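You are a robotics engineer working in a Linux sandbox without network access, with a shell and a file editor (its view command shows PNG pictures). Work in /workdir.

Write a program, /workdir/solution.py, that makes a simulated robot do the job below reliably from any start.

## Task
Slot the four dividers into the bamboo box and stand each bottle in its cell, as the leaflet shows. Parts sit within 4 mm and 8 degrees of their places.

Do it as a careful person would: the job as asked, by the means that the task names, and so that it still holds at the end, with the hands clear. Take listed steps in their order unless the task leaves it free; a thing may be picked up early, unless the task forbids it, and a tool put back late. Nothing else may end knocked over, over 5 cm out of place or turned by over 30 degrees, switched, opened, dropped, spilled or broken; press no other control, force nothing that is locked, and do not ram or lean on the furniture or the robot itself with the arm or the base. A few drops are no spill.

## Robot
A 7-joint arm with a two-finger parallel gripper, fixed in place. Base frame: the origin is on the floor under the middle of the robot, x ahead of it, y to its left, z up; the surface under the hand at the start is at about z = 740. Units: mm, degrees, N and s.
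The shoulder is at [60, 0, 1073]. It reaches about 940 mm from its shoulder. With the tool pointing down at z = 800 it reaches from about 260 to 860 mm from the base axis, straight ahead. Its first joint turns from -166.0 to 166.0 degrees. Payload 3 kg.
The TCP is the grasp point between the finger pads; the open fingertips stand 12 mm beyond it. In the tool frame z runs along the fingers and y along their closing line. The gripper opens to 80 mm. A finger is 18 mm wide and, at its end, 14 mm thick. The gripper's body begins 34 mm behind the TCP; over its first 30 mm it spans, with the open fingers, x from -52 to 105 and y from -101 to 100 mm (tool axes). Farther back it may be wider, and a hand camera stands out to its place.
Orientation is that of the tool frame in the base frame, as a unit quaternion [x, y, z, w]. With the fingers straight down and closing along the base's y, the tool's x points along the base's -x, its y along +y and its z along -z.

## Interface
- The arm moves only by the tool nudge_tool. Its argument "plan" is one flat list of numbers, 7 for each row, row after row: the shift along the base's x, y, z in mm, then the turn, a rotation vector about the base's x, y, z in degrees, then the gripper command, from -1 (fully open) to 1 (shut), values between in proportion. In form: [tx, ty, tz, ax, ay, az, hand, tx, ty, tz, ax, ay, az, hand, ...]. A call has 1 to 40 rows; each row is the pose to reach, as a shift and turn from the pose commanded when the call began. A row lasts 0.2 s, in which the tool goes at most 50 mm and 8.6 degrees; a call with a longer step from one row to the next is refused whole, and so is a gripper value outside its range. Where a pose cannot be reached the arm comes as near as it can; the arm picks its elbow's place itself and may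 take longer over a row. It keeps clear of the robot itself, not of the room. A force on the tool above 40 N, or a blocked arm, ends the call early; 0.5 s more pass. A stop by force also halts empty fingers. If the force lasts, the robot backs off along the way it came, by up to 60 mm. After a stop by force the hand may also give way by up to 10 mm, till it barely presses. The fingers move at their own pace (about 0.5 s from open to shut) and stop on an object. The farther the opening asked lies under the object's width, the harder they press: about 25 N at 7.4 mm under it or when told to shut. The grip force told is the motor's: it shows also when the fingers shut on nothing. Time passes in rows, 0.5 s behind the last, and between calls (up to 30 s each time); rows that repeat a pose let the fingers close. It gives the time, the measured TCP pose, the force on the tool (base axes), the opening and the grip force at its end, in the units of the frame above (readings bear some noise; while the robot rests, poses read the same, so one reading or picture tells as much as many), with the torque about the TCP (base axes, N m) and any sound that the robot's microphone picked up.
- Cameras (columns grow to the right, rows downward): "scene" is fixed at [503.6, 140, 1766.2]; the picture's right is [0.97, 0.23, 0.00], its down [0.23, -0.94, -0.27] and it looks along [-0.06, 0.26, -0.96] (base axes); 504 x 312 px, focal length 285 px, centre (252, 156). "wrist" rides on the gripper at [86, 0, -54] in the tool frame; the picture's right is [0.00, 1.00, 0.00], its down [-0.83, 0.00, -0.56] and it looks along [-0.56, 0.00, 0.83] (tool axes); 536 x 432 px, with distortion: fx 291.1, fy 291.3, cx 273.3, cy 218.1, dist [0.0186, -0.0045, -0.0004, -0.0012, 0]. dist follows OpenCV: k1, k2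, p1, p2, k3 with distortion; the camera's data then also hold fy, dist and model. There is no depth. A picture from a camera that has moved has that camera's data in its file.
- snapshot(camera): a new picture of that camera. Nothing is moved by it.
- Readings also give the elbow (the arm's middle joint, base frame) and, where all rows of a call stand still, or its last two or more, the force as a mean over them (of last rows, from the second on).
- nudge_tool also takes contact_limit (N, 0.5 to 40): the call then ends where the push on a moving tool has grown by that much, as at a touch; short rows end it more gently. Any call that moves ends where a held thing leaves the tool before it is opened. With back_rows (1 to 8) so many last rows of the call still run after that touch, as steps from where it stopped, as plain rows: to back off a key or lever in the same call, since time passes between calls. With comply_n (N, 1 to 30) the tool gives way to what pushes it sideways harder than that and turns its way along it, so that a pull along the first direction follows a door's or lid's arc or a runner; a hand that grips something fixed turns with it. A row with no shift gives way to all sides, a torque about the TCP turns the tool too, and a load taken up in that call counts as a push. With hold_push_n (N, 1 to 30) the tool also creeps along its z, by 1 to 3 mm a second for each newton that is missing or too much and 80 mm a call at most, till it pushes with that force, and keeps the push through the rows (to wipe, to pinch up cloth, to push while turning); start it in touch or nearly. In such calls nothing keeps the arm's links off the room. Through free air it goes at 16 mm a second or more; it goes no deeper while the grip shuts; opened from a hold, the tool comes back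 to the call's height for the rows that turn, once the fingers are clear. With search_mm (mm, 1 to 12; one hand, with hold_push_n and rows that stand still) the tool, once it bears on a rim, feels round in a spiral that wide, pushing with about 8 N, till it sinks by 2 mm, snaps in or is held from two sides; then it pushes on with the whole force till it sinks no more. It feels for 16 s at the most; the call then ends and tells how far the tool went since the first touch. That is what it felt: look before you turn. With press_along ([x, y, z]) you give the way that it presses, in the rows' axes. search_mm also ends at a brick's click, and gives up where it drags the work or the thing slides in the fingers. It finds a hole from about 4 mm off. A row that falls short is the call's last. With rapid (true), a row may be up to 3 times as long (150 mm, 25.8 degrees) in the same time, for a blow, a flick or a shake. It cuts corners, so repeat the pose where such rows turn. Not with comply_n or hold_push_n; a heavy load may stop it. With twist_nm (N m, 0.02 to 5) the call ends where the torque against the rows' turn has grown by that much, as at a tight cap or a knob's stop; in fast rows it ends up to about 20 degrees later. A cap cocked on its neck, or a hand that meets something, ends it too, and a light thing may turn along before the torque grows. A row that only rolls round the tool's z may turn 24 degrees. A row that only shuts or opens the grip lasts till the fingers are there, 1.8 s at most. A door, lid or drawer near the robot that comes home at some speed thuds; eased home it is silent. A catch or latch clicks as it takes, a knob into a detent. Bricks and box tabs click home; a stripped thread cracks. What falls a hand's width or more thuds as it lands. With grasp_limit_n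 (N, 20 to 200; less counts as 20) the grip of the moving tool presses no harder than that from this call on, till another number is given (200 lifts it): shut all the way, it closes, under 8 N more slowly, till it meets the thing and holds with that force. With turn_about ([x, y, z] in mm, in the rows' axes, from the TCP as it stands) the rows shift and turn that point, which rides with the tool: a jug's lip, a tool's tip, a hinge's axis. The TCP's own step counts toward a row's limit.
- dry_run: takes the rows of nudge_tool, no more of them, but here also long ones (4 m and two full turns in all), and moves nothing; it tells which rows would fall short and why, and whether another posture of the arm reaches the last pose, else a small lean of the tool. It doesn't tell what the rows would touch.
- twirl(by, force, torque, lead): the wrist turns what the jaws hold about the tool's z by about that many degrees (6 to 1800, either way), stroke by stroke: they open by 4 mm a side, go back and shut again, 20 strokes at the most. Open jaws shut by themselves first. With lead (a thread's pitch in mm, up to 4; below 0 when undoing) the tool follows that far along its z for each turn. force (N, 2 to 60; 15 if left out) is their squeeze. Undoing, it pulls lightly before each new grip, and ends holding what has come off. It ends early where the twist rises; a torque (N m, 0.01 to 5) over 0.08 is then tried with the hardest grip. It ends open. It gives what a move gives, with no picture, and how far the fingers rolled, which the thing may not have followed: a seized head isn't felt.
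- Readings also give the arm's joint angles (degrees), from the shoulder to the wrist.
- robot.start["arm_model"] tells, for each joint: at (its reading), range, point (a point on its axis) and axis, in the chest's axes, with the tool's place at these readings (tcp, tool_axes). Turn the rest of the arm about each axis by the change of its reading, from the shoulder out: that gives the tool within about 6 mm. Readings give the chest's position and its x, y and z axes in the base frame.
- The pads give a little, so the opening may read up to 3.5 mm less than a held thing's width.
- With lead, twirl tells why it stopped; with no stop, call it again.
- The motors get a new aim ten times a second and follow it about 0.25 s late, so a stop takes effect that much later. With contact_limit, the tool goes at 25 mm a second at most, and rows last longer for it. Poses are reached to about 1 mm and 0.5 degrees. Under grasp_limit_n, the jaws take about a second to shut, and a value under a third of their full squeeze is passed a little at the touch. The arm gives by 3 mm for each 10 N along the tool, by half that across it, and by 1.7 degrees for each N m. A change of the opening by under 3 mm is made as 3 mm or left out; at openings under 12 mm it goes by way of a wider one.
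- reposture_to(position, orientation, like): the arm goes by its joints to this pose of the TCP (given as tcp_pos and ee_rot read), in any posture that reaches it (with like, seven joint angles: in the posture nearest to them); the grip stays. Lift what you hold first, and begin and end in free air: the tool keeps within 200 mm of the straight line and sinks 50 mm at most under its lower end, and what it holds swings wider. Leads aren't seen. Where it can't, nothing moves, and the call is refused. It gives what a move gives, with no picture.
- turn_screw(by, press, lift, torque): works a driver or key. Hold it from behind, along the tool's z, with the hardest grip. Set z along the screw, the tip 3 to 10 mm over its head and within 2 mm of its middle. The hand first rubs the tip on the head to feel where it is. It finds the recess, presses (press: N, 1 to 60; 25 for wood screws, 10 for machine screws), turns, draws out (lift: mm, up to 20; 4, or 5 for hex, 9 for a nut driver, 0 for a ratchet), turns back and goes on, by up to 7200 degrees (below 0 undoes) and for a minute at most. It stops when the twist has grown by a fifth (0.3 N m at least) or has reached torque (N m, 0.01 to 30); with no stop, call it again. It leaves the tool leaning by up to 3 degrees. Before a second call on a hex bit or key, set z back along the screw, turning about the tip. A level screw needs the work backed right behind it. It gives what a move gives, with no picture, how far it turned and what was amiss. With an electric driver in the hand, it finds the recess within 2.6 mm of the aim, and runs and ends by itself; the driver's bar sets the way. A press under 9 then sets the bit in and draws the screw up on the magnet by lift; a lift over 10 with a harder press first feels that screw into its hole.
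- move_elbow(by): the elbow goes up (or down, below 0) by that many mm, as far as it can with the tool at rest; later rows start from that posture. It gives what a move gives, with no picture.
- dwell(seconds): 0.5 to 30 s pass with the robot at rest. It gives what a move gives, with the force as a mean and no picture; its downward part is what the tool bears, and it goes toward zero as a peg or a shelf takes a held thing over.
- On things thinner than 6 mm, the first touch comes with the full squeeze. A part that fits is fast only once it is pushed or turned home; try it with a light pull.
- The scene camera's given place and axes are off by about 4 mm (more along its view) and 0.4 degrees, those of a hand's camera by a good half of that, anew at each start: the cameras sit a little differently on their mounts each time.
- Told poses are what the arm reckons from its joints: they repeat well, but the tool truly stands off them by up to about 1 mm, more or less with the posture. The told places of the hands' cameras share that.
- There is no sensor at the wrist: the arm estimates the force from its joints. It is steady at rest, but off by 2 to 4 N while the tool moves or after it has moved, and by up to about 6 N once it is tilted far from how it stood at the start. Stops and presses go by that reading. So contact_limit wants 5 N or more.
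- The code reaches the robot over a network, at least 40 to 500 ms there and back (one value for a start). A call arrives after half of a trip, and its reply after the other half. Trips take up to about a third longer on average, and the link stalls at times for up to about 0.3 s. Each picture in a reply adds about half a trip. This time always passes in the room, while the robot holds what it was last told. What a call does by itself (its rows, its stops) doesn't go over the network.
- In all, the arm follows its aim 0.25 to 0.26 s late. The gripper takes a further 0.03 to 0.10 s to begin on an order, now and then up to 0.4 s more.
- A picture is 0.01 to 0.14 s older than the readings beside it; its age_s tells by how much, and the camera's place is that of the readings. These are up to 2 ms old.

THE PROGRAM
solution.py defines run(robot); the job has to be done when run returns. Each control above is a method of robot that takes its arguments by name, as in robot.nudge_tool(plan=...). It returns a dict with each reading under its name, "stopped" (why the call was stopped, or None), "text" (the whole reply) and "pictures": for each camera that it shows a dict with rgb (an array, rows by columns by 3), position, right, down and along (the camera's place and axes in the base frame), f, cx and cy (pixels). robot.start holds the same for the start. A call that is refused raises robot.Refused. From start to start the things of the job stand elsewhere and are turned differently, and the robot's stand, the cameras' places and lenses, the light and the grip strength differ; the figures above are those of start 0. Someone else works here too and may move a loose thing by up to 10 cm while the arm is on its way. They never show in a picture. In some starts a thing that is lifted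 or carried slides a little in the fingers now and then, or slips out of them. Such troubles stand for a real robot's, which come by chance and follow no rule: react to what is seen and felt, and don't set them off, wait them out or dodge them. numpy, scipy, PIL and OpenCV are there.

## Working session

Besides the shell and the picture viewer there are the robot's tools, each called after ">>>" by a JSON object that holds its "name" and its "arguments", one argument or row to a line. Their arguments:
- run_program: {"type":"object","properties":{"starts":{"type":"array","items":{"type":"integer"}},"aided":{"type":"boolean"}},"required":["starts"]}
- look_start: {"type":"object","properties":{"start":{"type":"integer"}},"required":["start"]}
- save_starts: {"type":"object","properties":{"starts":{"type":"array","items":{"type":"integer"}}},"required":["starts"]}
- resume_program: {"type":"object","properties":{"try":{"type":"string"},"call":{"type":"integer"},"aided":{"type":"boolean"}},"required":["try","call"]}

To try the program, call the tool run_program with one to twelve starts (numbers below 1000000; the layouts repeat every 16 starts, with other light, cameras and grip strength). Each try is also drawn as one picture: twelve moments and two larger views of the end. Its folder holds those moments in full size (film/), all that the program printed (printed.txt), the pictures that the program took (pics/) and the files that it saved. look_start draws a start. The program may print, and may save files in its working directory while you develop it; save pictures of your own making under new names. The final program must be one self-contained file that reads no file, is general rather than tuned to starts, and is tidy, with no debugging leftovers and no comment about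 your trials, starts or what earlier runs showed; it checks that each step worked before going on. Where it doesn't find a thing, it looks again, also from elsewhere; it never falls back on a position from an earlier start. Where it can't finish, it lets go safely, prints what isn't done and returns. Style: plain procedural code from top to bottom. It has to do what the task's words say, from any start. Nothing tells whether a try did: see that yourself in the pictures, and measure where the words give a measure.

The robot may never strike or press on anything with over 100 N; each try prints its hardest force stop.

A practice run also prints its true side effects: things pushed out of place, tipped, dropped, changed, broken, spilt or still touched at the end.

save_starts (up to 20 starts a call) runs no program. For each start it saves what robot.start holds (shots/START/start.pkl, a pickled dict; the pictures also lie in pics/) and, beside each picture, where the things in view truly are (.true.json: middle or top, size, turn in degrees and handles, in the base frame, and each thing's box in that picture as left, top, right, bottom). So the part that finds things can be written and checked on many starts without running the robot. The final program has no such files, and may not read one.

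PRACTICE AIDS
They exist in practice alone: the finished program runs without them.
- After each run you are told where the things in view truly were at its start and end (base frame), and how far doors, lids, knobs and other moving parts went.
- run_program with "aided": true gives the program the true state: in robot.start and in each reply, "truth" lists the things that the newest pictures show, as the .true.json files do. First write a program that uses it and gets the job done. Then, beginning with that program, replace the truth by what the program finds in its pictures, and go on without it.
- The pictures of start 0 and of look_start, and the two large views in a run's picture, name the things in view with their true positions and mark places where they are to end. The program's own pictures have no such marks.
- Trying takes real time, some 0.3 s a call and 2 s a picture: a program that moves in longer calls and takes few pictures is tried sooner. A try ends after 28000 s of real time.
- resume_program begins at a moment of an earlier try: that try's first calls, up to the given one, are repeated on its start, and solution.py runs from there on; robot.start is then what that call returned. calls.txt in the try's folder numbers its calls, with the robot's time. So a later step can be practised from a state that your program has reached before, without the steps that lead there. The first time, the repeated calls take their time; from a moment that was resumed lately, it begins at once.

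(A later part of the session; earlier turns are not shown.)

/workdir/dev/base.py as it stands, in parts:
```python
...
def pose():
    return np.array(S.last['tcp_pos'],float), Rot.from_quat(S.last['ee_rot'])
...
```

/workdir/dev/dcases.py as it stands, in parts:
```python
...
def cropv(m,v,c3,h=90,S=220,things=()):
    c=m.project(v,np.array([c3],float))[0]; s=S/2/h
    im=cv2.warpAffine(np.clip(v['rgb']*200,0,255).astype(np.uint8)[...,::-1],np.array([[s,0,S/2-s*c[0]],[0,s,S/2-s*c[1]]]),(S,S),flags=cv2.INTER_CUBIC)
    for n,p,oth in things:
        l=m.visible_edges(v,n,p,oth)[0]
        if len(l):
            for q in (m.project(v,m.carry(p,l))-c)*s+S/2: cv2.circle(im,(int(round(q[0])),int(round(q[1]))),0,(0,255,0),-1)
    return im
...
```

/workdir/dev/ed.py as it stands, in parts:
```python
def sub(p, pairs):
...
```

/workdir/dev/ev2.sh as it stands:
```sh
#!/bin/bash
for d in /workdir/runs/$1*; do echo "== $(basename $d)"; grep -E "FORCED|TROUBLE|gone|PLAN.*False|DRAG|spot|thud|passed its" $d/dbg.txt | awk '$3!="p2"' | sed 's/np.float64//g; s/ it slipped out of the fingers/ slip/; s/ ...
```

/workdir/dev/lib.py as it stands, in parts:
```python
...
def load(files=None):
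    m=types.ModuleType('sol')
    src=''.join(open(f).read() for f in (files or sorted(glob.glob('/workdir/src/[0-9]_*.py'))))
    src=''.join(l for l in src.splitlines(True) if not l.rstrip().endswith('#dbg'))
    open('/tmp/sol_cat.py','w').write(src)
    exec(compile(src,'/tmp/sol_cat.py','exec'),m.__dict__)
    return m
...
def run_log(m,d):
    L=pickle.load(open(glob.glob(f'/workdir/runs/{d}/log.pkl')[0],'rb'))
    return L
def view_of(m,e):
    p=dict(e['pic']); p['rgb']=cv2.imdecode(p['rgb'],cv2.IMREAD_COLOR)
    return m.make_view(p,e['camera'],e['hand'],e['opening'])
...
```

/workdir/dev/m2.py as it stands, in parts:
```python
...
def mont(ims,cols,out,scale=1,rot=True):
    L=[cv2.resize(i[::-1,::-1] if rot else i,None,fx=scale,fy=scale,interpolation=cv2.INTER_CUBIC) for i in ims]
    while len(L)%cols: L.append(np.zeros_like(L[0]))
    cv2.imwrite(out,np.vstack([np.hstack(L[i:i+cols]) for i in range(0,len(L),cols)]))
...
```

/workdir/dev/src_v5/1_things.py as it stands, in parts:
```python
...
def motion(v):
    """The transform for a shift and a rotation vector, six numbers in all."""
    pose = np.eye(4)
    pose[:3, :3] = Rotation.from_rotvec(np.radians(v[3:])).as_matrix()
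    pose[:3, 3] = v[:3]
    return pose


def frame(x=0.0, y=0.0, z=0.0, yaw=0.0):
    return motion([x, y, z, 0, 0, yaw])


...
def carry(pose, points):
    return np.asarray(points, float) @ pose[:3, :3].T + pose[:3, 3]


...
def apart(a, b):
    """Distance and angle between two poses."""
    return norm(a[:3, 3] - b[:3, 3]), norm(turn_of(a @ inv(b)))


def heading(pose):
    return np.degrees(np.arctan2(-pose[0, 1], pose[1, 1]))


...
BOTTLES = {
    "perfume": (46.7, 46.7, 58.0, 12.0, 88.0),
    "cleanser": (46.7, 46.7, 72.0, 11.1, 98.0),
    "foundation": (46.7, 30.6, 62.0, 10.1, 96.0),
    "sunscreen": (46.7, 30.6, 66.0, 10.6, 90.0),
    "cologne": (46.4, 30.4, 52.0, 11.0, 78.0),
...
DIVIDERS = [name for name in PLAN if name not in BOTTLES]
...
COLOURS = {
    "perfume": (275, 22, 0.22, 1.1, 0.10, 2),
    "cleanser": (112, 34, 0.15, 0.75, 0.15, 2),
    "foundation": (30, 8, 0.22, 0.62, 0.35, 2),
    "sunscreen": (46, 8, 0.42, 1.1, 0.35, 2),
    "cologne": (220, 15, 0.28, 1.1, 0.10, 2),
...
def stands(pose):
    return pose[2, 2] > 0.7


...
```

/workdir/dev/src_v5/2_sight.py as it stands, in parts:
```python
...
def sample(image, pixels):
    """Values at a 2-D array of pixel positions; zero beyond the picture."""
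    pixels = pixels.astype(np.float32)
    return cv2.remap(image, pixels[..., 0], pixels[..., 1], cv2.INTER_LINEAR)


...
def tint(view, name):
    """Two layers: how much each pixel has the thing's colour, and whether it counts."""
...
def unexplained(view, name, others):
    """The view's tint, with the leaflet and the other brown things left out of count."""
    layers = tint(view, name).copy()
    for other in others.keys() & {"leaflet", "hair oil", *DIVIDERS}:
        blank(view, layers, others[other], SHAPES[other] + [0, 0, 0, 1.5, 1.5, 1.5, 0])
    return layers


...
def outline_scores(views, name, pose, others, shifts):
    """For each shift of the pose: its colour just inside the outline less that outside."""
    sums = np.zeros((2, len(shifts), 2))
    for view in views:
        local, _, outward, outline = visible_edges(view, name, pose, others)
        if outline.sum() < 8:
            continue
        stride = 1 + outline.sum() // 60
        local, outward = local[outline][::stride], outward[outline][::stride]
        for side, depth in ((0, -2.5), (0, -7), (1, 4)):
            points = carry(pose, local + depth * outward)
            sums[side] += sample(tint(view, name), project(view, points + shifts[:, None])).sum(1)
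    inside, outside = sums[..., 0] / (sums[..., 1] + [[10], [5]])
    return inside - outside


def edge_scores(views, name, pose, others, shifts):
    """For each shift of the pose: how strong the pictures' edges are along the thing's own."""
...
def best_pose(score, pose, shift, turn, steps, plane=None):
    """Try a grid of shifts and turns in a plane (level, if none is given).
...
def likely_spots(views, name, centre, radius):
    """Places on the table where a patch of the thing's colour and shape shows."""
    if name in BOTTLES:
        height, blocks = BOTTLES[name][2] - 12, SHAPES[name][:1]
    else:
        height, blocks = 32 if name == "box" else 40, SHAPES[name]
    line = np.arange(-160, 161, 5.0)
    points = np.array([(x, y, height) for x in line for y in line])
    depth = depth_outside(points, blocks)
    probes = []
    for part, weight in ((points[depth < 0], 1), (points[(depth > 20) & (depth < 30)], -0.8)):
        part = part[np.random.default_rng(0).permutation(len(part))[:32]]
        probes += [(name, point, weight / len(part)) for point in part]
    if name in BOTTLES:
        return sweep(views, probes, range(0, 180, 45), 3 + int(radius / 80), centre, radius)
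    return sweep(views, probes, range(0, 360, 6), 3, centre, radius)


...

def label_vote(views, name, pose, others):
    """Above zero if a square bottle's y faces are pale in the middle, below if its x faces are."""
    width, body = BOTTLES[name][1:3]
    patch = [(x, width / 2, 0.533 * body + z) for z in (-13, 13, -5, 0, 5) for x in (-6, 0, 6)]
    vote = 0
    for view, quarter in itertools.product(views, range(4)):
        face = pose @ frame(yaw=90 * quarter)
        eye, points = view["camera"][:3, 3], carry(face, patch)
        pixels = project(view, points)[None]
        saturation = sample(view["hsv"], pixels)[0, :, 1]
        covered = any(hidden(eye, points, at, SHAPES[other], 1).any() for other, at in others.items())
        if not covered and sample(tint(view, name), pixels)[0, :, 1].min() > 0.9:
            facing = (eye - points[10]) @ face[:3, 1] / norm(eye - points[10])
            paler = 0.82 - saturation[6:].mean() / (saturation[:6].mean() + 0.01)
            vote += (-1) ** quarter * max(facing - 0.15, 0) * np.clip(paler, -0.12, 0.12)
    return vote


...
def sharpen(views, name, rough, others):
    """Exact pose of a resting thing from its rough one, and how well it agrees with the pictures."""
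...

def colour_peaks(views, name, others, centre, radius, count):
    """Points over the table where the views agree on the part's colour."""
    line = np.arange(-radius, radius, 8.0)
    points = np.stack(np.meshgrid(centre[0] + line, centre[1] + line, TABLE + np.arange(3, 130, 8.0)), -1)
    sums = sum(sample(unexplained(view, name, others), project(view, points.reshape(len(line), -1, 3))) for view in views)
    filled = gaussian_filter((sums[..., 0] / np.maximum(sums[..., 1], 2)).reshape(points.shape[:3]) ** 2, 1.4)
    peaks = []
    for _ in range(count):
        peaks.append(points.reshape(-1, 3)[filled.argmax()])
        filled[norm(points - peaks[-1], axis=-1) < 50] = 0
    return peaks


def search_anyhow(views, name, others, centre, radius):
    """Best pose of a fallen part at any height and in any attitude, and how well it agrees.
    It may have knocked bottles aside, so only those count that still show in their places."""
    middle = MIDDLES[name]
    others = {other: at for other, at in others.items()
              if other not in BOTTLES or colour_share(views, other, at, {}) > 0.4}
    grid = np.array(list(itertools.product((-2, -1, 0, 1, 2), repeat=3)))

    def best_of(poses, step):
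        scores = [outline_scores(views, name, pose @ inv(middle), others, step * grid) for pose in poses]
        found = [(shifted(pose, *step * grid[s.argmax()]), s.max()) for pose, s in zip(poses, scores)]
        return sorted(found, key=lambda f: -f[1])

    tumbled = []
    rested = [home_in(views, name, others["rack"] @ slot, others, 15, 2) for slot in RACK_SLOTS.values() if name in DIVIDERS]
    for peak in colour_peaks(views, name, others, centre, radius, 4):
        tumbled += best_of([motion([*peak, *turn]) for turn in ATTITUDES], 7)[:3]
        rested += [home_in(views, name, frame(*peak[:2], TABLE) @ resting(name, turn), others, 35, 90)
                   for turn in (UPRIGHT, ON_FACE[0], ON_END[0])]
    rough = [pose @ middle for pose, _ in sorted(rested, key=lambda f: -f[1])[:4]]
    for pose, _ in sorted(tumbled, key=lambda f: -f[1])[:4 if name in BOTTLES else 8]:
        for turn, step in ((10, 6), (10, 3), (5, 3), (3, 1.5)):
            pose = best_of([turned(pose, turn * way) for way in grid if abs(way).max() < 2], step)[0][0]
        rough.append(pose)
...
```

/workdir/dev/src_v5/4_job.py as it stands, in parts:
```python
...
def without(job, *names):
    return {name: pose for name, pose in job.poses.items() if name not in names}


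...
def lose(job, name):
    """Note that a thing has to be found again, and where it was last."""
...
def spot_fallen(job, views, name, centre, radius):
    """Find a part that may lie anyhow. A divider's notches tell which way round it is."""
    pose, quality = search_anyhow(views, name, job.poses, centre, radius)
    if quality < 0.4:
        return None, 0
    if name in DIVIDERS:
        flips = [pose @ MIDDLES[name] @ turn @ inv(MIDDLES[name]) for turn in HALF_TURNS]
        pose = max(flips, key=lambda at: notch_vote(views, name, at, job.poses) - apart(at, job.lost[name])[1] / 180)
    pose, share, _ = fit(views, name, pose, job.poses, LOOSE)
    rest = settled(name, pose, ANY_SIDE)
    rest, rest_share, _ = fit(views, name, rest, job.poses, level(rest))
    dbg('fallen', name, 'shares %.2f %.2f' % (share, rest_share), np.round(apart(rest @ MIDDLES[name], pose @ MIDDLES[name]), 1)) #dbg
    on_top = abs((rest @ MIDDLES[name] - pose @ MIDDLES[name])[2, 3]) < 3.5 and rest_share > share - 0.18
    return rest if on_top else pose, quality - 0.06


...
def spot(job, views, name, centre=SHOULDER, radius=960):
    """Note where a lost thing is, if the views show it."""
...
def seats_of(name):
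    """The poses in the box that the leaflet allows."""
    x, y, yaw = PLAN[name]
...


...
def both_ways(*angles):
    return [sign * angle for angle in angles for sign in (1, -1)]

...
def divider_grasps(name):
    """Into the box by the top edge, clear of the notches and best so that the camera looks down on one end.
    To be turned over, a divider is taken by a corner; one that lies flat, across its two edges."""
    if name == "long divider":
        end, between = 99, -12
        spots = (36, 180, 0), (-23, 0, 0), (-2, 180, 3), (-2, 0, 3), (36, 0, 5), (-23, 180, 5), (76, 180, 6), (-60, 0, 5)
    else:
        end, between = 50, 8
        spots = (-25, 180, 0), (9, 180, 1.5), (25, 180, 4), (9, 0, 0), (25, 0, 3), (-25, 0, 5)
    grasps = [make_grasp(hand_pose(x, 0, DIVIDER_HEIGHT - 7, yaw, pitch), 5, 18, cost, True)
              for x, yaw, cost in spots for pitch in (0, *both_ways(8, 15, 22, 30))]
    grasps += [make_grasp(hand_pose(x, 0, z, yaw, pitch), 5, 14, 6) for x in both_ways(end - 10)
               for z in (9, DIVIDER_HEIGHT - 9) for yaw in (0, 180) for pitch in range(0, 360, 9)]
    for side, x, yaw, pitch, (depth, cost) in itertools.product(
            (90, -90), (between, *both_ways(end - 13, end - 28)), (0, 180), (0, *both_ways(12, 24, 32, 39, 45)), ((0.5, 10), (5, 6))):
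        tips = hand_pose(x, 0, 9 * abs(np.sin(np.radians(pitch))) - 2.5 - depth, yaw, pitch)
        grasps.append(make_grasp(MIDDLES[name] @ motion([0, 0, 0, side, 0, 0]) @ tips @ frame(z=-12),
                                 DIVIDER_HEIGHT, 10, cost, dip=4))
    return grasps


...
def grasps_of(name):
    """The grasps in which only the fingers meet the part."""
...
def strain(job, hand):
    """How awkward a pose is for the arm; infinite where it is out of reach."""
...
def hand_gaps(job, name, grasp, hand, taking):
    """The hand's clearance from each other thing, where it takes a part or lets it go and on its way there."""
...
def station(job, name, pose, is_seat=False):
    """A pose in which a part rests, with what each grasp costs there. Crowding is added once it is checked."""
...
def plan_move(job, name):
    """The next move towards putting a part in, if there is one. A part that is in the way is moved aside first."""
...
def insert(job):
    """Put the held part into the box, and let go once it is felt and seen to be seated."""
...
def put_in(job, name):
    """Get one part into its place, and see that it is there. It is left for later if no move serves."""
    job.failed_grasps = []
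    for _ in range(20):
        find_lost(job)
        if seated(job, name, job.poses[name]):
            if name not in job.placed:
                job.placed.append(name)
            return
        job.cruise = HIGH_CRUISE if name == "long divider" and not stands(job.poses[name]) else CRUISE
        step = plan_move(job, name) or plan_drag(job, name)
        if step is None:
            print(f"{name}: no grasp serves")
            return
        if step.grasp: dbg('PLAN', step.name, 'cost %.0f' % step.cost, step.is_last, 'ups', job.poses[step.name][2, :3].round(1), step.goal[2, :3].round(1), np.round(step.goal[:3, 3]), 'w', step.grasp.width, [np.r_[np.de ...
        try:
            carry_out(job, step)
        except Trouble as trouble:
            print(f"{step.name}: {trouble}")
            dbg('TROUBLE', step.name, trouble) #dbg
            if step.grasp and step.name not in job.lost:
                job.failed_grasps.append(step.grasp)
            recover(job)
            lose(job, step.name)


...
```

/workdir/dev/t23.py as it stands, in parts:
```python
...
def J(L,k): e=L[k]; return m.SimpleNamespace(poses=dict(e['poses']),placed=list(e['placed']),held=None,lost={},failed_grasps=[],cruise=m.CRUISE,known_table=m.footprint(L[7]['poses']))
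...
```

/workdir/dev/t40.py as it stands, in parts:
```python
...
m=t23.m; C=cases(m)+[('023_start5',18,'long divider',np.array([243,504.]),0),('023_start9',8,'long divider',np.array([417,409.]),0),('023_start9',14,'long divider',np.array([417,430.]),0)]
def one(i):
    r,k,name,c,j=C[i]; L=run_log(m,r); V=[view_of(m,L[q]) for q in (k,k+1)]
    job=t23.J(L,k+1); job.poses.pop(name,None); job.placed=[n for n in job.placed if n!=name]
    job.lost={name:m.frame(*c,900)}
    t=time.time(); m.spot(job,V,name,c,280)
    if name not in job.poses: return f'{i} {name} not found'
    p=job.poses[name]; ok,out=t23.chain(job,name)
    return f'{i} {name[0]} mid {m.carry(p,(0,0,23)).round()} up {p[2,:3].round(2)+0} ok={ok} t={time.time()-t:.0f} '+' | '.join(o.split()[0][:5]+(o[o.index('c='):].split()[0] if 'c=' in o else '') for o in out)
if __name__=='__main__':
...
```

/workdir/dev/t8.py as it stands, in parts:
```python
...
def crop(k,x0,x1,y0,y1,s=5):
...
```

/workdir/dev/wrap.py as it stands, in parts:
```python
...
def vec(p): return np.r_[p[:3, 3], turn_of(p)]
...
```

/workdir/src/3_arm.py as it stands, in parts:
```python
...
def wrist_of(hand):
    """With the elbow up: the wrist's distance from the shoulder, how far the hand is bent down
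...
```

>>> {"name": "run_program", "arguments": {
  "starts": [2,6,8,10,13,15],
  "aided": true
}}

```text
start 2: the program ran to its end; ended at 538 s after 195 calls; force stops 0; side effects: none; picture: runs/027_start2/film.png
truly, at the start (base frame, mm): bamboo box middle [408.0, 557.0, 759.0], turned 131.0 degrees; long divider middle [219.0, 700.0, 771.0], turned -45.0 degrees; short divider middle [191.0, 672.0, 771.0], turned -45.0 degrees; short divider middle [163.0, 643.0, 771.0], turned -45.0 degrees; short divider middle [134.0, 615.0, 771.0], turned -45.0 degrees; perfume bottle middle [390.0, 408.0, 784.0], turned -18.0 degrees; cleanser bottle middle [777.0, 368.0, 789.0], turned -27.0 degrees; foundation bottle middle [564.0, 127.0, 788.0], turned -136.0 degrees; sunscreen bottle middle [424.0, 328.0, 785.0], turned 98.0 degrees; cologne bottle middle [482.0, 279.0, 779.0], turned -76.0 degrees; hair oil bottle middle [654.0, 384.0, 782.0], turned -87.0 degrees; nail polish bottle middle [324.0, 316.0, 780.0], turned -24.0 degrees; nail polish bottle middle [458.0, 169.0, 780.0], turned 159.0 degrees
truly, at the end (base frame, mm): bamboo box middle [407.0, 560.0, 759.0], turned 132.0 degrees; long divider middle [413.0, 565.0, 771.0], turned 132.0 degrees; short divider middle [434.0, 529.0, 771.0], turned -139.0 degrees; perfume bottle middle [390.0, 408.0, 784.0], turned -18.0 degrees; cleanser bottle middle [777.0, 368.0, 789.0], turned -27.0 degrees; foundation bottle middle [564.0, 127.0, 788.0], turned -136.0 degrees; sunscreen bottle middle [424.0, 328.0, 785.0], turned 98.0 degrees; cologne bottle middle [482.0, 279.0, 779.0], turned -76.0 degrees; hair oil bottle middle [654.0, 384.0, 782.0], turned -87.0 degrees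; nail polish bottle middle [324.0, 316.0, 780.0], turned -24.0 degrees; nail polish bottle middle [458.0, 169.0, 780.0], turned 159.0 degrees; leaflet middle [545.0, 741.0, 873.0], turned -30.0 degrees
victims ['short divider 2', 'short divider 1']
short divider 1: it slipped out of the fingers
short divider 1: it slipped out of the fingers
short divider 2: no grasp serves
short divider 3: no grasp serves
short divider 2: no grasp serves
short divider 3: no grasp serves
short divider 2: no grasp serves
short divider 3: no grasp serves
Stopped: a part could not be put in
Not done: short divider 2, short divider 3, perfume, cleanser, foundation, sunscreen, cologne, hair oil, red polish, pink polish
cpu 118, time 537, calls 195, pictures 46

start 6: the program ran to its end; ended at 1216 s after 533 calls; force stops 0; side effects: none; picture: runs/027_start6/film.png
truly, at the start (base frame, mm): bamboo box middle [435.0, 541.0, 759.0], turned 65.0 degrees; long divider middle [290.0, 700.0, 771.0], turned -45.0 degrees; short divider middle [261.0, 672.0, 771.0], turned -45.0 degrees; short divider middle [233.0, 644.0, 771.0], turned -45.0 degrees; short divider middle [205.0, 615.0, 771.0], turned -45.0 degrees; perfume bottle middle [620.0, 326.0, 784.0], turned -148.0 degrees; cleanser bottle middle [408.0, 330.0, 789.0], turned -85.0 degrees; foundation bottle middle [536.0, 270.0, 788.0], turned 130.0 degrees; sunscreen bottle middle [768.0, 318.0, 785.0], turned 154.0 degrees; cologne bottle middle [600.0, 247.0, 779.0], turned -148.0 degrees; hair oil bottle middle [779.0, 110.0, 782.0], turned 130.0 degrees; nail polish bottle middle [292.0, 426.0, 780.0], turned -175.0 degrees; nail polish bottle middle [546.0, 427.0, 780.0], turned 93.0 degrees
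truly, at the end (base frame, mm): bamboo box middle [434.0, 539.0, 759.0], turned 65.0 degrees; long divider middle [442.0, 536.0, 771.0], turned 65.0 degrees; short divider middle [417.0, 502.0, 771.0], turned 155.0 degrees; short divider middle [441.0, 554.0, 771.0], turned 155.0 degrees; short divider middle [459.0, 591.0, 771.0], turned 155.0 degrees; perfume bottle middle [385.0, 486.0, 792.0], turned -115.0 degrees; cleanser bottle middle [409.0, 538.0, 797.0], turned -116.0 degrees; foundation bottle middle [431.0, 581.0, 796.0], turned 154.0 degrees; sunscreen bottle middle [449.0, 618.0, 793.0], turned 154.0 degrees; cologne bottle middle [429.0, 466.0, 787.0], turned -115.0 degrees; hair oil bottle middle [453.0, 517.0, 790.0], turned -115.0 degrees; nail polish bottle middle [474.0, 561.0, 788.0], turned -116.0 degrees; nail polish bottle middle [492.0, 598.0, 788.0], turned 63.0 degrees; leaflet middle [707.0, 623.0, 873.0], turned -45.0 degrees
victims ['short divider 1', 'long divider']
long divider: it slipped out of the fingers
long divider: it slipped out of the fingers
short divider 1: it slipped out of the fingers
short divider 1: it slipped out of the fingers
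cologne: it slipped out of the fingers
Not done: nothing
cpu 227, time 1215, calls 533, pictures 122

start 8: the program ran to its end; ended at 402 s after 158 calls; force stops 0; side effects: none; picture: runs/027_start8/film.png
truly, at the start (base frame, mm): bamboo box middle [389.0, 333.0, 759.0], turned -172.0 degrees; long divider middle [254.0, 665.0, 771.0], turned -45.0 degrees; short divider middle [226.0, 636.0, 771.0], turned -45.0 degrees; short divider middle [198.0, 608.0, 771.0], turned -45.0 degrees; short divider middle [170.0, 580.0, 771.0], turned -45.0 degrees; perfume bottle middle [481.0, 488.0, 784.0], turned 35.0 degrees; cleanser bottle middle [631.0, 81.0, 789.0], turned 70.0 degrees; foundation bottle middle [532.0, 227.0, 788.0], turned 175.0 degrees; sunscreen bottle middle [377.0, 553.0, 785.0], turned -30.0 degrees; cologne bottle middle [738.0, 290.0, 779.0], turned 48.0 degrees; hair oil bottle middle [454.0, 146.0, 782.0], turned 115.0 degrees; nail polish bottle middle [722.0, 50.0, 780.0], turned -84.0 degrees; nail polish bottle middle [575.0, 145.0, 780.0], turned -78.0 degrees
truly, at the end (base frame, mm): bamboo box middle [386.0, 333.0, 759.0], turned -172.0 degrees; long divider middle [385.0, 341.0, 771.0], turned -172.0 degrees; short divider middle [427.0, 338.0, 771.0], turned -82.0 degrees; short divider middle [214.0, 548.0, 769.0], turned -46.0 degrees; short divider middle [168.0, 578.0, 771.0], turned -45.0 degrees; perfume bottle middle [481.0, 488.0, 784.0], turned 35.0 degrees; cleanser bottle middle [631.0, 81.0, 789.0], turned 70.0 degrees; foundation bottle middle [532.0, 227.0, 788.0], turned 175.0 degrees; sunscreen bottle middle [377.0, 553.0, 785.0], turned -30.0 degrees; cologne bottle middle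 [738.0, 290.0, 779.0], turned 48.0 degrees; hair oil bottle middle [454.0, 146.0, 782.0], turned 115.0 degrees; nail polish bottle middle [722.0, 50.0, 780.0], turned -84.0 degrees; nail polish bottle middle [575.0, 145.0, 780.0], turned -78.0 degrees
victims ['short divider 1', 'short divider 2']
short divider 1: it slipped out of the fingers
short divider 2: it slipped out of the fingers
short divider 2: no grasp serves
short divider 3: no grasp serves
short divider 2: no grasp serves
short divider 3: no grasp serves
short divider 2: no grasp serves
short divider 3: no grasp serves
Stopped: a part could not be put in
Not done: short divider 2, short divider 3, perfume, cleanser, foundation, sunscreen, cologne, hair oil, red polish, pink polish
cpu 111, time 402, calls 158, pictures 42

start 10: the program ran to its end; ended at 189 s after 55 calls; force stops 0; side effects: none; picture: runs/027_start10/film.png
truly, at the start (base frame, mm): bamboo box middle [286.0, 556.0, 759.0], turned 121.0 degrees; long divider middle [219.0, 771.0, 771.0], turned -45.0 degrees; short divider middle [191.0, 742.0, 771.0], turned -45.0 degrees; short divider middle [163.0, 714.0, 771.0], turned -45.0 degrees; short divider middle [134.0, 686.0, 771.0], turned -45.0 degrees; perfume bottle middle [764.0, 498.0, 784.0], turned 33.0 degrees; cleanser bottle middle [463.0, 401.0, 789.0], turned 19.0 degrees; foundation bottle middle [523.0, 245.0, 788.0], turned 136.0 degrees; sunscreen bottle middle [355.0, 657.0, 785.0], turned 141.0 degrees; cologne bottle middle [576.0, 144.0, 779.0], turned 3.0 degrees; hair oil bottle middle [654.0, 359.0, 782.0], turned -61.0 degrees; nail polish bottle middle [477.0, 593.0, 780.0], turned 101.0 degrees; nail polish bottle middle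 [629.0, 226.0, 780.0], turned 45.0 degrees
truly, at the end (base frame, mm): bamboo box middle [286.0, 556.0, 759.0], turned 121.0 degrees; long divider middle [207.0, 747.0, 766.0], turned -45.0 degrees; short divider middle [189.0, 740.0, 771.0], turned -45.0 degrees; short divider middle [163.0, 714.0, 771.0], turned -45.0 degrees; short divider middle [134.0, 686.0, 771.0], turned -45.0 degrees; perfume bottle middle [764.0, 498.0, 784.0], turned 33.0 degrees; cleanser bottle middle [463.0, 401.0, 789.0], turned 19.0 degrees; foundation bottle middle [523.0, 245.0, 788.0], turned 136.0 degrees; sunscreen bottle middle [355.0, 657.0, 785.0], turned 141.0 degrees; cologne bottle middle [576.0, 144.0, 779.0], turned 3.0 degrees; hair oil bottle middle [654.0, 359.0, 782.0], turned -61.0 degrees; nail polish bottle middle [477.0, 593.0, 780.0], turned 101.0 degrees; nail polish bottle middle [629.0, 226.0, 780.0], turned 45.0 degrees
victims ['short divider 1', 'long divider']
long divider: it slipped out of the fingers
Stopped: cannot find: long divider
Not done: long divider, short divider 1, short divider 2, short divider 3, perfume, cleanser, foundation, sunscreen, cologne, hair oil, red polish, pink polish
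cpu 132, time 188, calls 55, pictures 21

start 13: the program ran to its end; ended at 211 s after 72 calls; force stops 0; side effects: none; picture: runs/027_start13/film.png
truly, at the start (base frame, mm): bamboo box middle [56.0, 531.0, 759.0], turned -60.0 degrees; long divider middle [42.0, 806.0, 771.0], turned -45.0 degrees; short divider middle [14.0, 778.0, 771.0], turned -45.0 degrees; short divider middle [-14.0, 750.0, 771.0], turned -45.0 degrees; short divider middle [-42.0, 721.0, 771.0], turned -45.0 degrees; perfume bottle middle [149.0, 627.0, 784.0], turned 63.0 degrees; cleanser bottle middle [592.0, 463.0, 789.0], turned -104.0 degrees; foundation bottle middle [231.0, 589.0, 788.0], turned -136.0 degrees; sunscreen bottle middle [397.0, 218.0, 785.0], turned -10.0 degrees; cologne bottle middle [367.0, 449.0, 779.0], turned -130.0 degrees; hair oil bottle middle [483.0, 349.0, 782.0], turned -108.0 degrees; nail polish bottle middle [310.0, 483.0, 780.0], turned 21.0 degrees; nail polish bottle middle [359.0, 364.0, 780.0], turned 163.0 degrees; leaflet middle [435.0, 805.0, 873.0], turned -52.0 degrees
truly, at the end (base frame, mm): bamboo box middle [57.0, 529.0, 759.0], turned -60.0 degrees; long divider middle [50.0, 525.0, 771.0], turned -60.0 degrees; short divider middle [15.0, 732.0, 769.0], turned -46.0 degrees; short divider middle [-16.0, 747.0, 771.0], turned -45.0 degrees; short divider middle [-42.0, 721.0, 771.0], turned -45.0 degrees; perfume bottle middle [149.0, 627.0, 784.0], turned 63.0 degrees; cleanser bottle middle [592.0, 463.0, 789.0], turned -104.0 degrees; foundation bottle middle [231.0, 589.0, 788.0], turned -136.0 degrees; sunscreen bottle middle [397.0, 218.0, 785.0], turned -10.0 degrees; cologne bottle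 middle [367.0, 449.0, 779.0], turned -130.0 degrees; hair oil bottle middle [483.0, 349.0, 782.0], turned -108.0 degrees; nail polish bottle middle [310.0, 483.0, 780.0], turned 21.0 degrees; nail polish bottle middle [359.0, 364.0, 780.0], turned 163.0 degrees
victims ['short divider 1', 'short divider 3']
short divider 1: it slipped out of the fingers
short divider 1: no grasp serves
short divider 2: no grasp serves
short divider 3: no grasp serves
short divider 1: no grasp serves
short divider 2: no grasp serves
short divider 3: no grasp serves
short divider 1: no grasp serves
short divider 2: no grasp serves
short divider 3: no grasp serves
Stopped: a part could not be put in
Not done: short divider 1, short divider 2, short divider 3, perfume, cleanser, foundation, sunscreen, cologne, hair oil, red polish, pink polish
cpu 92, time 210, calls 72, pictures 25

start 15: the program ran to its end; ended at 1136 s after 517 calls; force stops 0; side effects: none; picture: runs/027_start15/film.png
truly, at the start (base frame, mm): bamboo box middle [460.0, 463.0, 759.0], turned 61.0 degrees; long divider middle [255.0, 735.0, 771.0], turned -45.0 degrees; short divider middle [226.0, 707.0, 771.0], turned -45.0 degrees; short divider middle [198.0, 679.0, 771.0], turned -45.0 degrees; short divider middle [170.0, 651.0, 771.0], turned -45.0 degrees; perfume bottle middle [407.0, 260.0, 784.0], turned 116.0 degrees; cleanser bottle middle [525.0, 269.0, 789.0], turned 166.0 degrees; foundation bottle middle [797.0, 392.0, 788.0], turned 42.0 degrees; sunscreen bottle middle [357.0, 593.0, 785.0], turned 98.0 degrees; cologne bottle middle [560.0, 380.0, 779.0], turned -79.0 degrees; hair oil bottle middle [639.0, 348.0, 782.0], turned -42.0 degrees; nail polish bottle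 middle [748.0, 256.0, 780.0], turned -40.0 degrees; nail polish bottle middle [240.0, 554.0, 780.0], turned 139.0 degrees; leaflet middle [624.0, 678.0, 873.0], turned -41.0 degrees
truly, at the end (base frame, mm): bamboo box middle [460.0, 461.0, 759.0], turned 61.0 degrees; long divider middle [467.0, 458.0, 771.0], turned 61.0 degrees; short divider middle [440.0, 425.0, 771.0], turned 151.0 degrees; short divider middle [467.0, 476.0, 771.0], turned 151.0 degrees; short divider middle [488.0, 511.0, 771.0], turned 151.0 degrees; perfume bottle middle [409.0, 411.0, 792.0], turned 61.0 degrees; cleanser bottle middle [435.0, 460.0, 797.0], turned -119.0 degrees; foundation bottle middle [459.0, 504.0, 796.0], turned -29.0 degrees; sunscreen bottle middle [479.0, 539.0, 793.0], turned 151.0 degrees; cologne bottle middle [450.0, 388.0, 787.0], turned 61.0 degrees; hair oil bottle middle [477.0, 437.0, 790.0], turned 61.0 degrees; nail polish bottle middle [500.0, 481.0, 788.0], turned 61.0 degrees; nail polish bottle middle [521.0, 516.0, 788.0], turned 60.0 degrees; leaflet middle [624.0, 678.0, 873.0], turned -41.0 degrees
victims ['long divider', 'short divider 1']
long divider: it slipped out of the fingers
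short divider 1: it slipped out of the fingers
Not done: nothing
cpu 186, time 1136, calls 517, pictures 108
```

```bash
cd /workdir/dev; export OMP_NUM_THREADS=1; for s in 2 8 10 13; do ./ev2.sh 027_start$s 125 | head -12; done; cat > crop.py <<'E'
# crop.py run:k[:x,y] ... : crops round the rack (or x,y) with the modelled dividers
from dcases import *
m=load(); ims=[]
for a in sys.argv[1:]:
    a=a.split(':'); L=run_log(m,a[0])
    for k in a[1].split(','):
        k=int(k); e=L[k]; P=L[min(k+1,len(L)-1)]['poses']; c=[*map(float,a[2].split(',')),760] if len(a)>2 else m.carry(P['rack'],(0,0,20))
        im=cropv(m,view_of(m,e),c,100,330,[(n,P[n],{o:q for o,q in P.items() if o!=n}) for n in m.DIVIDERS if n in P]); cv2.putText(im,f'{a[0][-7:]} p{k}',(2,14),0,0.5,(0,0,255),1); ims.append(im)
mont(ims,4,'a.png',1,False)
E
```

```text
== 027_start2
c61 p16 TEXT [208.5, 669.7, 909.9] [0.4, -0.6, -0.2] None ['heard: thud']
c61 p16 FORCED DROP short 1 [208.5 669.7 909.9] 52.4
c62 p16 TROUBLE short 1 slip
c66 p18 spot short 1 0.67 TRUE d=[0.9 0.1 0.8] t=90/90.5
c66 p18 PLAN short 1 cost 159 [-0.3 0.9 -0,] [0,1,0.] [619,263,742.] w 46.0 [[8, 553, 27, 35], [12, 535, 15, 116]]
c84 p21 PLAN short 1 cost 116 [0,1,0.] [1,0,0.] [524,364,790.] w 46.0 [[39, 687, 80, 64], [51, 598, 37, 95]]
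c111 p24 PLAN short 1 cost 56 [1,0,0.] [0,0,1.] [240,460,740.] w 5 [[36, 676, 85, 141], [54, 563, 49, 20]]
c122 p26 TROUBLE short 1 slip
c129 p28 spot short 1 0.51 TRUE d=[-0.8 2.5 0,] t=90/90.0
c129 p28 PLAN short 1 cost 60 [1,0,0.] [0,0,1.] [620,240,740.] w 5 [[27, 658, 81, 142], [63, 679, 45, 110]]
== 027_start8
c53 p16 TEXT [329.2, 492.6, 910.3] [-0.7, 0.3, 0.9] None ['heard: thud']
c53 p16 FORCED DROP short 1 [329.2 492.6 910.3] 52.2
c54 p16 TROUBLE short 1 slip
c58 p18 spot short 1 0.65 TRUE d=[144.6 -4.7 -28.5] t=0/90.0
c58 p18 PLAN short 1 cost 135 [-0, 1, 0.] [1,0,0.] [624,224,790.] w 46.0 [[32, 496, 7, 168], [58, 661, 47, 96]]
c79 p21 PLAN short 1 cost 62 [1,0,0.] [0,0,1.] [220,440,740.] w 5 [[36, 683, 79, 157], [54, 441, 10, 60]]
c143 p33 TEXT [236.3, 544.3, 910.4] [-0.7, -0.9, -0.4] None ['heard: thud']
c143 p33 FORCED DROP short 2 [236.3 544.3 910.4] 51.5
c144 p33 TROUBLE short 2 slip
c148 p35 spot short 2 0.41 TRUE d=[ 51.5 -138.2 8.3] t=0/12.1
== 027_start10
c26 p7 TEXT [202.4, 697.1, 909.9] [0.7, -0.4, 0.6] None ['heard: thud']
c26 p7 FORCED DROP long [202.4 697.1 909.9] 52.0
c27 p7 TROUBLE long slip
c33 p9 spot long 0 
c39 p12 spot long 0 
c47 p16 spot long 0.0 TRUE d=[191.7 -64.4 5,] t=41/0.0
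c55 p20 spot long 0.01 TRUE d=[193.8 -63, 5,] t=41/0.0
== 027_start13
c56 p16 TEXT [3.8, 710.1, 910.3] [-0.6, 1.1, 0.1] None ['heard: thud']
c56 p16 FORCED DROP short 1 [ 3.8 710.1 910.3] 52.2
c57 p16 TROUBLE short 1 slip
c62 p18 spot short 1 0.47 TRUE d=[ 1.2 -43.7 0.8] t=0/11.8
```

```bash
cd /workdir/dev; export OMP_NUM_THREADS=1; grep -v " move " ../runs/027_start2/dbg.txt | tail -8 | cut -c1-160; python3 crop.py 027_start2:44,45 027_start8:36,37 027_start10:8,9 027_start13:19,20
```

```text
515 c189 p41 ===== short divider 2
515 c189 p41 ===== short divider 3
526 c192 p43 inspect box 0.85 TRUE d=[-1.1  0.2  0.1] yaw=-0.2 tilt=0/0.0
526 c192 p43 inspect short divider 1 share 0.84 colour 0.49 [ 1.41  0.31  1.35  0.72  0.12 -0.22] TRUE d=[1.1 1.  1.4] yaw=0.5 tilt=0/0.7
526 c192 p43 ===== short divider 2
526 c192 p43 ===== short divider 3
537 c195 p45 inspect box 0.87 TRUE d=[-1.1  0.2  0.1] yaw=-0.2 tilt=0/0.0
537 c195 p45 inspect short divider 1 share 0.86 colour 0.48 [ 1.38 -0.29  1.24 -0.07  0.29 -0.13] TRUE d=[1.1 0.7 1.3] yaw=0.6 tilt=0/0.3
```

View /workdir/dev/a.png

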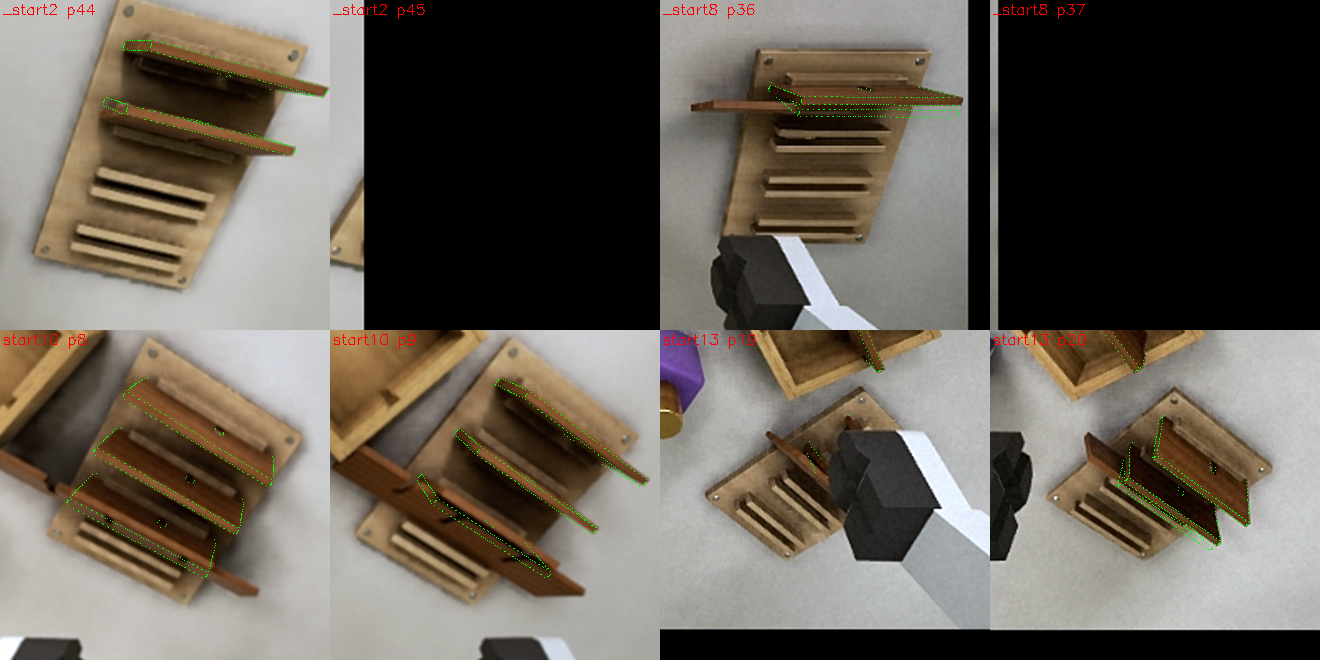

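```bash
cd /workdir/dev; export OMP_NUM_THREADS=1; cat t23.py | head -30; cat > t45.py <<'E'
from dcases import *
import t23; m=t23.m
L=run_log(m,'027_start2'); job=t23.J(L,44); n='short divider 2'
print(job.placed, {k:vec(m,p).round().tolist() for k,p in job.poses.items() if 'div' in k or k in('box','rack')})
s=m.station(job,n,job.poses[n]); G=m.grasps_of(n)
for k,g in enumerate(G):
    if g.for_box and k%9==0:
        h=job.poses[n]@g.pose; h2=job.poses['box']@m.seats_of(n)[0]@g.pose
        print(g.pose[0,3],round(m.heading(g.pose)),np.round([m.strain(job,h),m.strain(job,h2)],1),np.round(m.wrist_of(h)),np.round(m.wrist_of(h2)),round(min(m.hand_gaps(job,n,g,h,True).values()),1),{a:round(b) for a,b in m.hand_gaps(job,n,g,h2,False).items() if b<5})
print(m.plan_move(job,n) is not None)
E
python3 t45.py; ./ev2.sh 027_start2 125 | tail -2
```

```text
from lib import *
m=load()
def J(L,k): e=L[k]; return m.SimpleNamespace(poses=dict(e['poses']),placed=list(e['placed']),held=None,lost={},failed_grasps=[],cruise=m.CRUISE,known_table=m.footprint(L[7]['poses']))
def chain(job,name,verbose=True):
    out=[]
    for i in range(9):
        t=time.time(); job.cruise=m.CRUISE+(100 if name=='long divider' and not m.stands(job.poses[name]) else 0)
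        try:
            s=m.plan_move(job,name)
            if s is None:
                d=m.plan_drag(job,name)
                if d is None: raise m.Trouble('none')
                h,sh=d.hand,d.shift; out.append(f'    drag {sh.round()} lean {np.degrees(np.arccos(-h[2,2]*.9999)):.0f} t={time.time()-t:.0f}'); job.poses[name]=m.shifted(m.laid(name,job.poses[name]),*sh); continue
        except m.Trouble as e: out.append(f'    FAIL {e} t={time.time()-t:.0f}'); return False,out
        P=job.poses[s.name]
        out.append(f'    {s.name} c={s.cost:.0f} {P[2,:3].round(1)+0}>{s.goal[2,:3].round(1)+0} w={s.grasp.width:.0f} '+str([np.r_[np.degrees(np.arccos(-h[2, 2] * 0.99999)), m.wrist_of(h)].round().astype(int).tolist() for h in (P @ s.grasp.pose, s.goal @ s.grasp.pose)])+f' t={time.time()-t:.0f}')
        job.poses[s.name]=s.goal
        if s.is_last: return True,out
    return False,out
if __name__=='__main__':
  for a in sys.argv[1:]:
    r,ks,name=a.split(':'); name=[n for n in NAMES if n.startswith(name)][0]
    L=run_log(m,r); ks=[int(k) for k in ks.split(',')]; V=[view_of(m,L[k]) for k in ks]; job=J(L,ks[-1]); job.poses.pop(name,None); job.lost={name:np.eye(4)}
    t=time.time(); m.spot(job,V,name,L[ks[-1]]['truth'][name]['centre'][:2],170); print(a,job.poses[name][:3,3].round(),round(time.time()-t))
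    print('\n'.join(chain(job,name)[1]))
['long divider', 'short divider 1'] {'rack': [178.0, 657.0, 740.0, 0.0, -0.0, -45.0], 'box': [408.0, 559.0, 740.0, -0.0, 0.0, 132.0], 'long divider': [414.0, 564.0, 748.0, -0.0, 0.0, 132.0], 'short divider 2': [158.0, 638.0, 748.0, 0.0, -0.0, -45.0], 'short divider 3': [135.0, 615.0, 748.0, 0.0, -0.0, -45.0], 'short divider 1': [435.0, 528.0, 748.0, -0.0, -0.0, -138.0]}
-25.0 180 [0.  0.2] [578.  37.   7.] [604.  41.  62.] 1.0 {'long divider': 5}
9.0 180 [2.  2.2] [575.  42.   9.] [599.  49.  63.] -0.5 {'long divider': 3}
25.0 180 [3.8 4. ] [582.  47.  11.] [609.  57.  63.] -1.6 {}
9.0 0 [12.2  9. ] [546.  18. 171.] [554.  11. 117.] -1.6 {'long divider': 2}
25.0 0 [14.4 10.2] [548.  14. 169.] [597.  12. 117.] -1.5 {}
False
c129 p28 spot short 1 0.51 TRUE d=[-0.8 2.5 0,] t=90/90.0
c129 p28 PLAN short 1 cost 60 [1,0,0.] [0,0,1.] [620,240,740.] w 5 [[27, 658, 81, 142], [63, 679, 45, 110]]
```

```bash
cd /workdir/dev; export OMP_NUM_THREADS=1; grep -E "(measure|grasp|PLAN) short divider 2" ../runs/027_start2/dbg.txt | cut -c1-130; cat > t46.py <<'E'
from dcases import *
m=load()
L=run_log(m,'027_start2')
print([ (t['centre'],t['tilt']) for n,t in L[39]['truth'].items() if 'div' in n])
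C=[('027_start8',34,'short divider 2'),('027_start13',17,'short divider 1'),('027_start10',8,'long divider')]; ims=[]
for r,k,name in C:
    L=run_log(m,r)
    for q in (k,k+1):
        v=view_of(m,L[q]); oth={n:p for n,p in L[q]['poses'].items() if n!=name}; c=m.carry(oth['rack'],(0,0,20))
        ims.append(cropv(m,v,c,110,260)); l=m.unexplained(v,name,oth)
        ims.append(cropv(m,{**v,'rgb':np.dstack([np.maximum(l[...,0],(1-l[...,1])*.5),l[...,0],l[...,0]])},c,110,260))
mont(ims,4,'a.png',1,False)
E
python3 t46.py
```

```text
494 c183 p38 PLAN short divider 2 cost 1 True ups [0. 0. 1.] [ 0. -0.  1.] [397. 571. 748.] w 5 [[0, 584, 38, 7], [0, 604, 41, 62]
494 c183 p38 grasp short divider 2 [ -25.    0.   39. -180.    0.    0.] 5 roll 52
500 c185 p39 measure short divider 2 0.82 TRUE d=[ 0.8 -3.7  0. ] yaw=-0.0 tilt=12/0.0
[([413.0, 565.0, 771.0], 0), ([434.0, 529.0, 771.0], 0), ([160.0, 641.0, 771.0], 12), ([134.0, 615.0, 771.0], 0)]
```

View /workdir/dev/a.png

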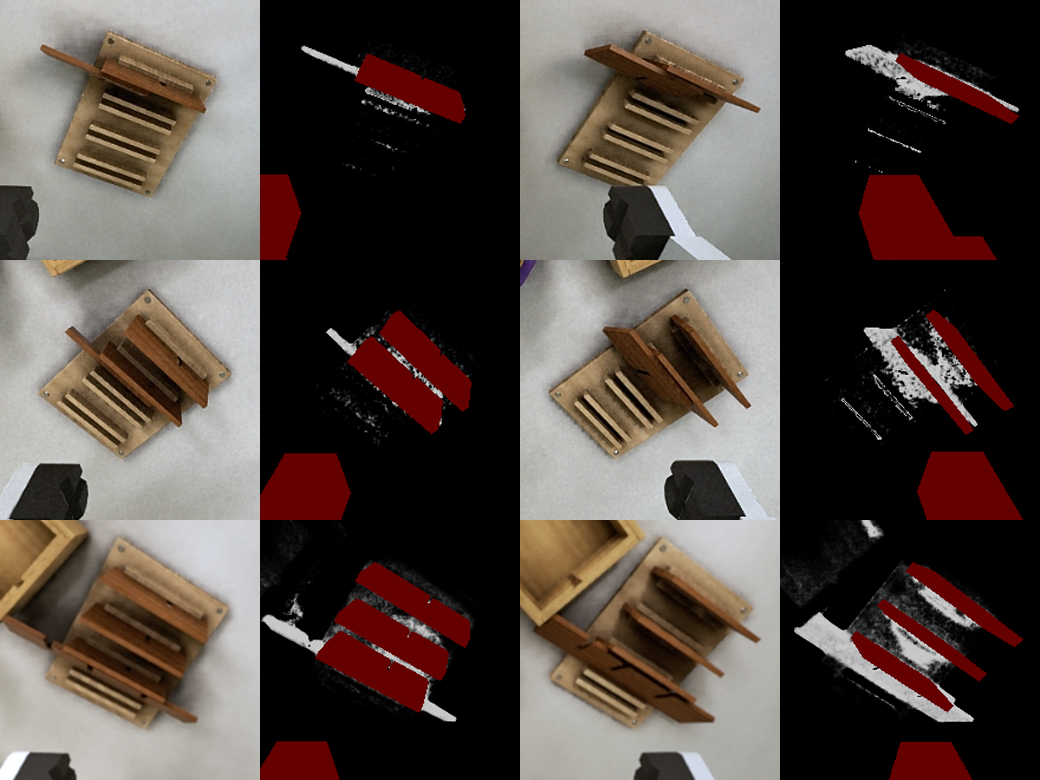

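```bash
cd /workdir/dev; export OMP_NUM_THREADS=1; cat > /tmp/e.py <<'E'
import sys; sys.path.insert(0,'/workdir/dev')
from ed import sub
sub('2_sight.py',[
("def label_vote(",'''def tipped(views, name, pose, others):
    """A standing divider's pose, upright or leaning to one side: a knock can tip it that far in its slot."""
    def score(trial, shifts):
        return edge_scores(views, name, trial, others, shifts)

    leans = [pose @ frame(z=5) @ motion([0, 0, 0, lean, 0, 0]) @ frame(z=-5) for lean in (0, 12, -12) if stands(pose)]
    return max(leans, key=lambda at: best_pose(score, at, 2, 0, (5, 1))[1] - apart(at, pose)[1] / 600, default=pose)


def label_vote('''),
("""    grid = np.array(list(itertools.product((-2""","""    views = [{**view, "tints": {COLOURS[name]: unexplained(view, name, others)}} for view in views]
    grid = np.array(list(itertools.product((-2"""),
("sample(unexplained(view, name, others), project","sample(tint(view, name), project"),
("def colour_peaks(views, name, others, centre, radius, count):","def colour_peaks(views, name, centre, radius):"),
("    for _ in range(count):\n        peaks","    for _ in range(4):\n        peaks"),
("colour_peaks(views, name, others, centre, radius, 4)","colour_peaks(views, name, centre, radius)"),
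])
sub('4_job.py',[
("""    pose, quality = search_anyhow(""","""    for other in job.poses.keys() & set(DIVIDERS) - set(job.placed):
        job.poses[other] = tipped(views, other, job.poses[other], without(job, other))
    pose, quality = search_anyhow("""),
("""    if name in BOTTLES:
        pose, quality = sharpen([view]""","""    if name in DIVIDERS:
        guess = tipped([view], name, guess, others)
    if name in BOTTLES:
        pose, quality = sharpen([view]"""),
("""yaw, pitch), 5, 18, cost, True)
              for x, yaw, cost in spots for pitch in (0, *both_ways(8, 15, 22, 30))]""","""yaw, pitch), 5, play, cost + extra, True)
              for x, yaw, cost in spots for pitch in (0, *both_ways(8, 15, 22, 30)) for play, extra in ((18, 0), (8, 5))]"""),
("""            print(f"{name}: no grasp serves")
            return
""","""            print(f"{name}: no grasp serves")
            return lose(job, name)
"""),
])
E
python3 /tmp/e.py
python3 - <<'E'
s=open('t40.py').read()
s=s.replace("def one(i):","C+=[('027_start8',34,'short divider 2',np.array([236,544.]),0),('027_start13',17,'short divider 1',np.array([4,710.]),0),('027_start10',8,'long divider',np.array([202,697.]),0),('027_start2',17,'short divider 1',np.array([208,670.]),0)]\ndef one(i):")
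s=s.replace("t=time.time(); m.spot(job,V,name,c,280)","t=time.time(); m.spot(job,V,name,c,280); lean=[round(np.degrees(np.arcsin(p[2,1]))) for n,p in job.poses.items() if n in m.DIVIDERS and n!=name and n not in job.placed]; T=[x['centre'] for n,x in L[k+1]['truth'].items() if 'div' in n]")
s=s.replace("return f'{i} {name[0]} mid {m.carry(p,(0,0,23)).round()} up {p[2,:3].round(2)+0} ok={ok} t={time.time()-t:.0f} '","return f'{i} {name[0]} d={np.linalg.norm(T-m.carry(p,(0,0,23)),axis=1).min():.0f} up {p[2,:3].round(1)+0} {lean if any(lean) else str()} {str() if ok else False} '").replace("' | '.join(o.split()[0][:5]+","'|'.join(o.split()[0][:2]+")
open('t40.py','w').write(s)
E
time python3 t40.py 28 29 30 31
```

```text
28 short divider 2 not found
29 short divider 1 not found
30 long divider not found
31 s d=1 up [-0.3  0.9  0. ] [12, 0]  shc=160|shc=117|shc=52|shc=1
real	1m1.847s
user	1m36.872s
sys	0m0.165s
```

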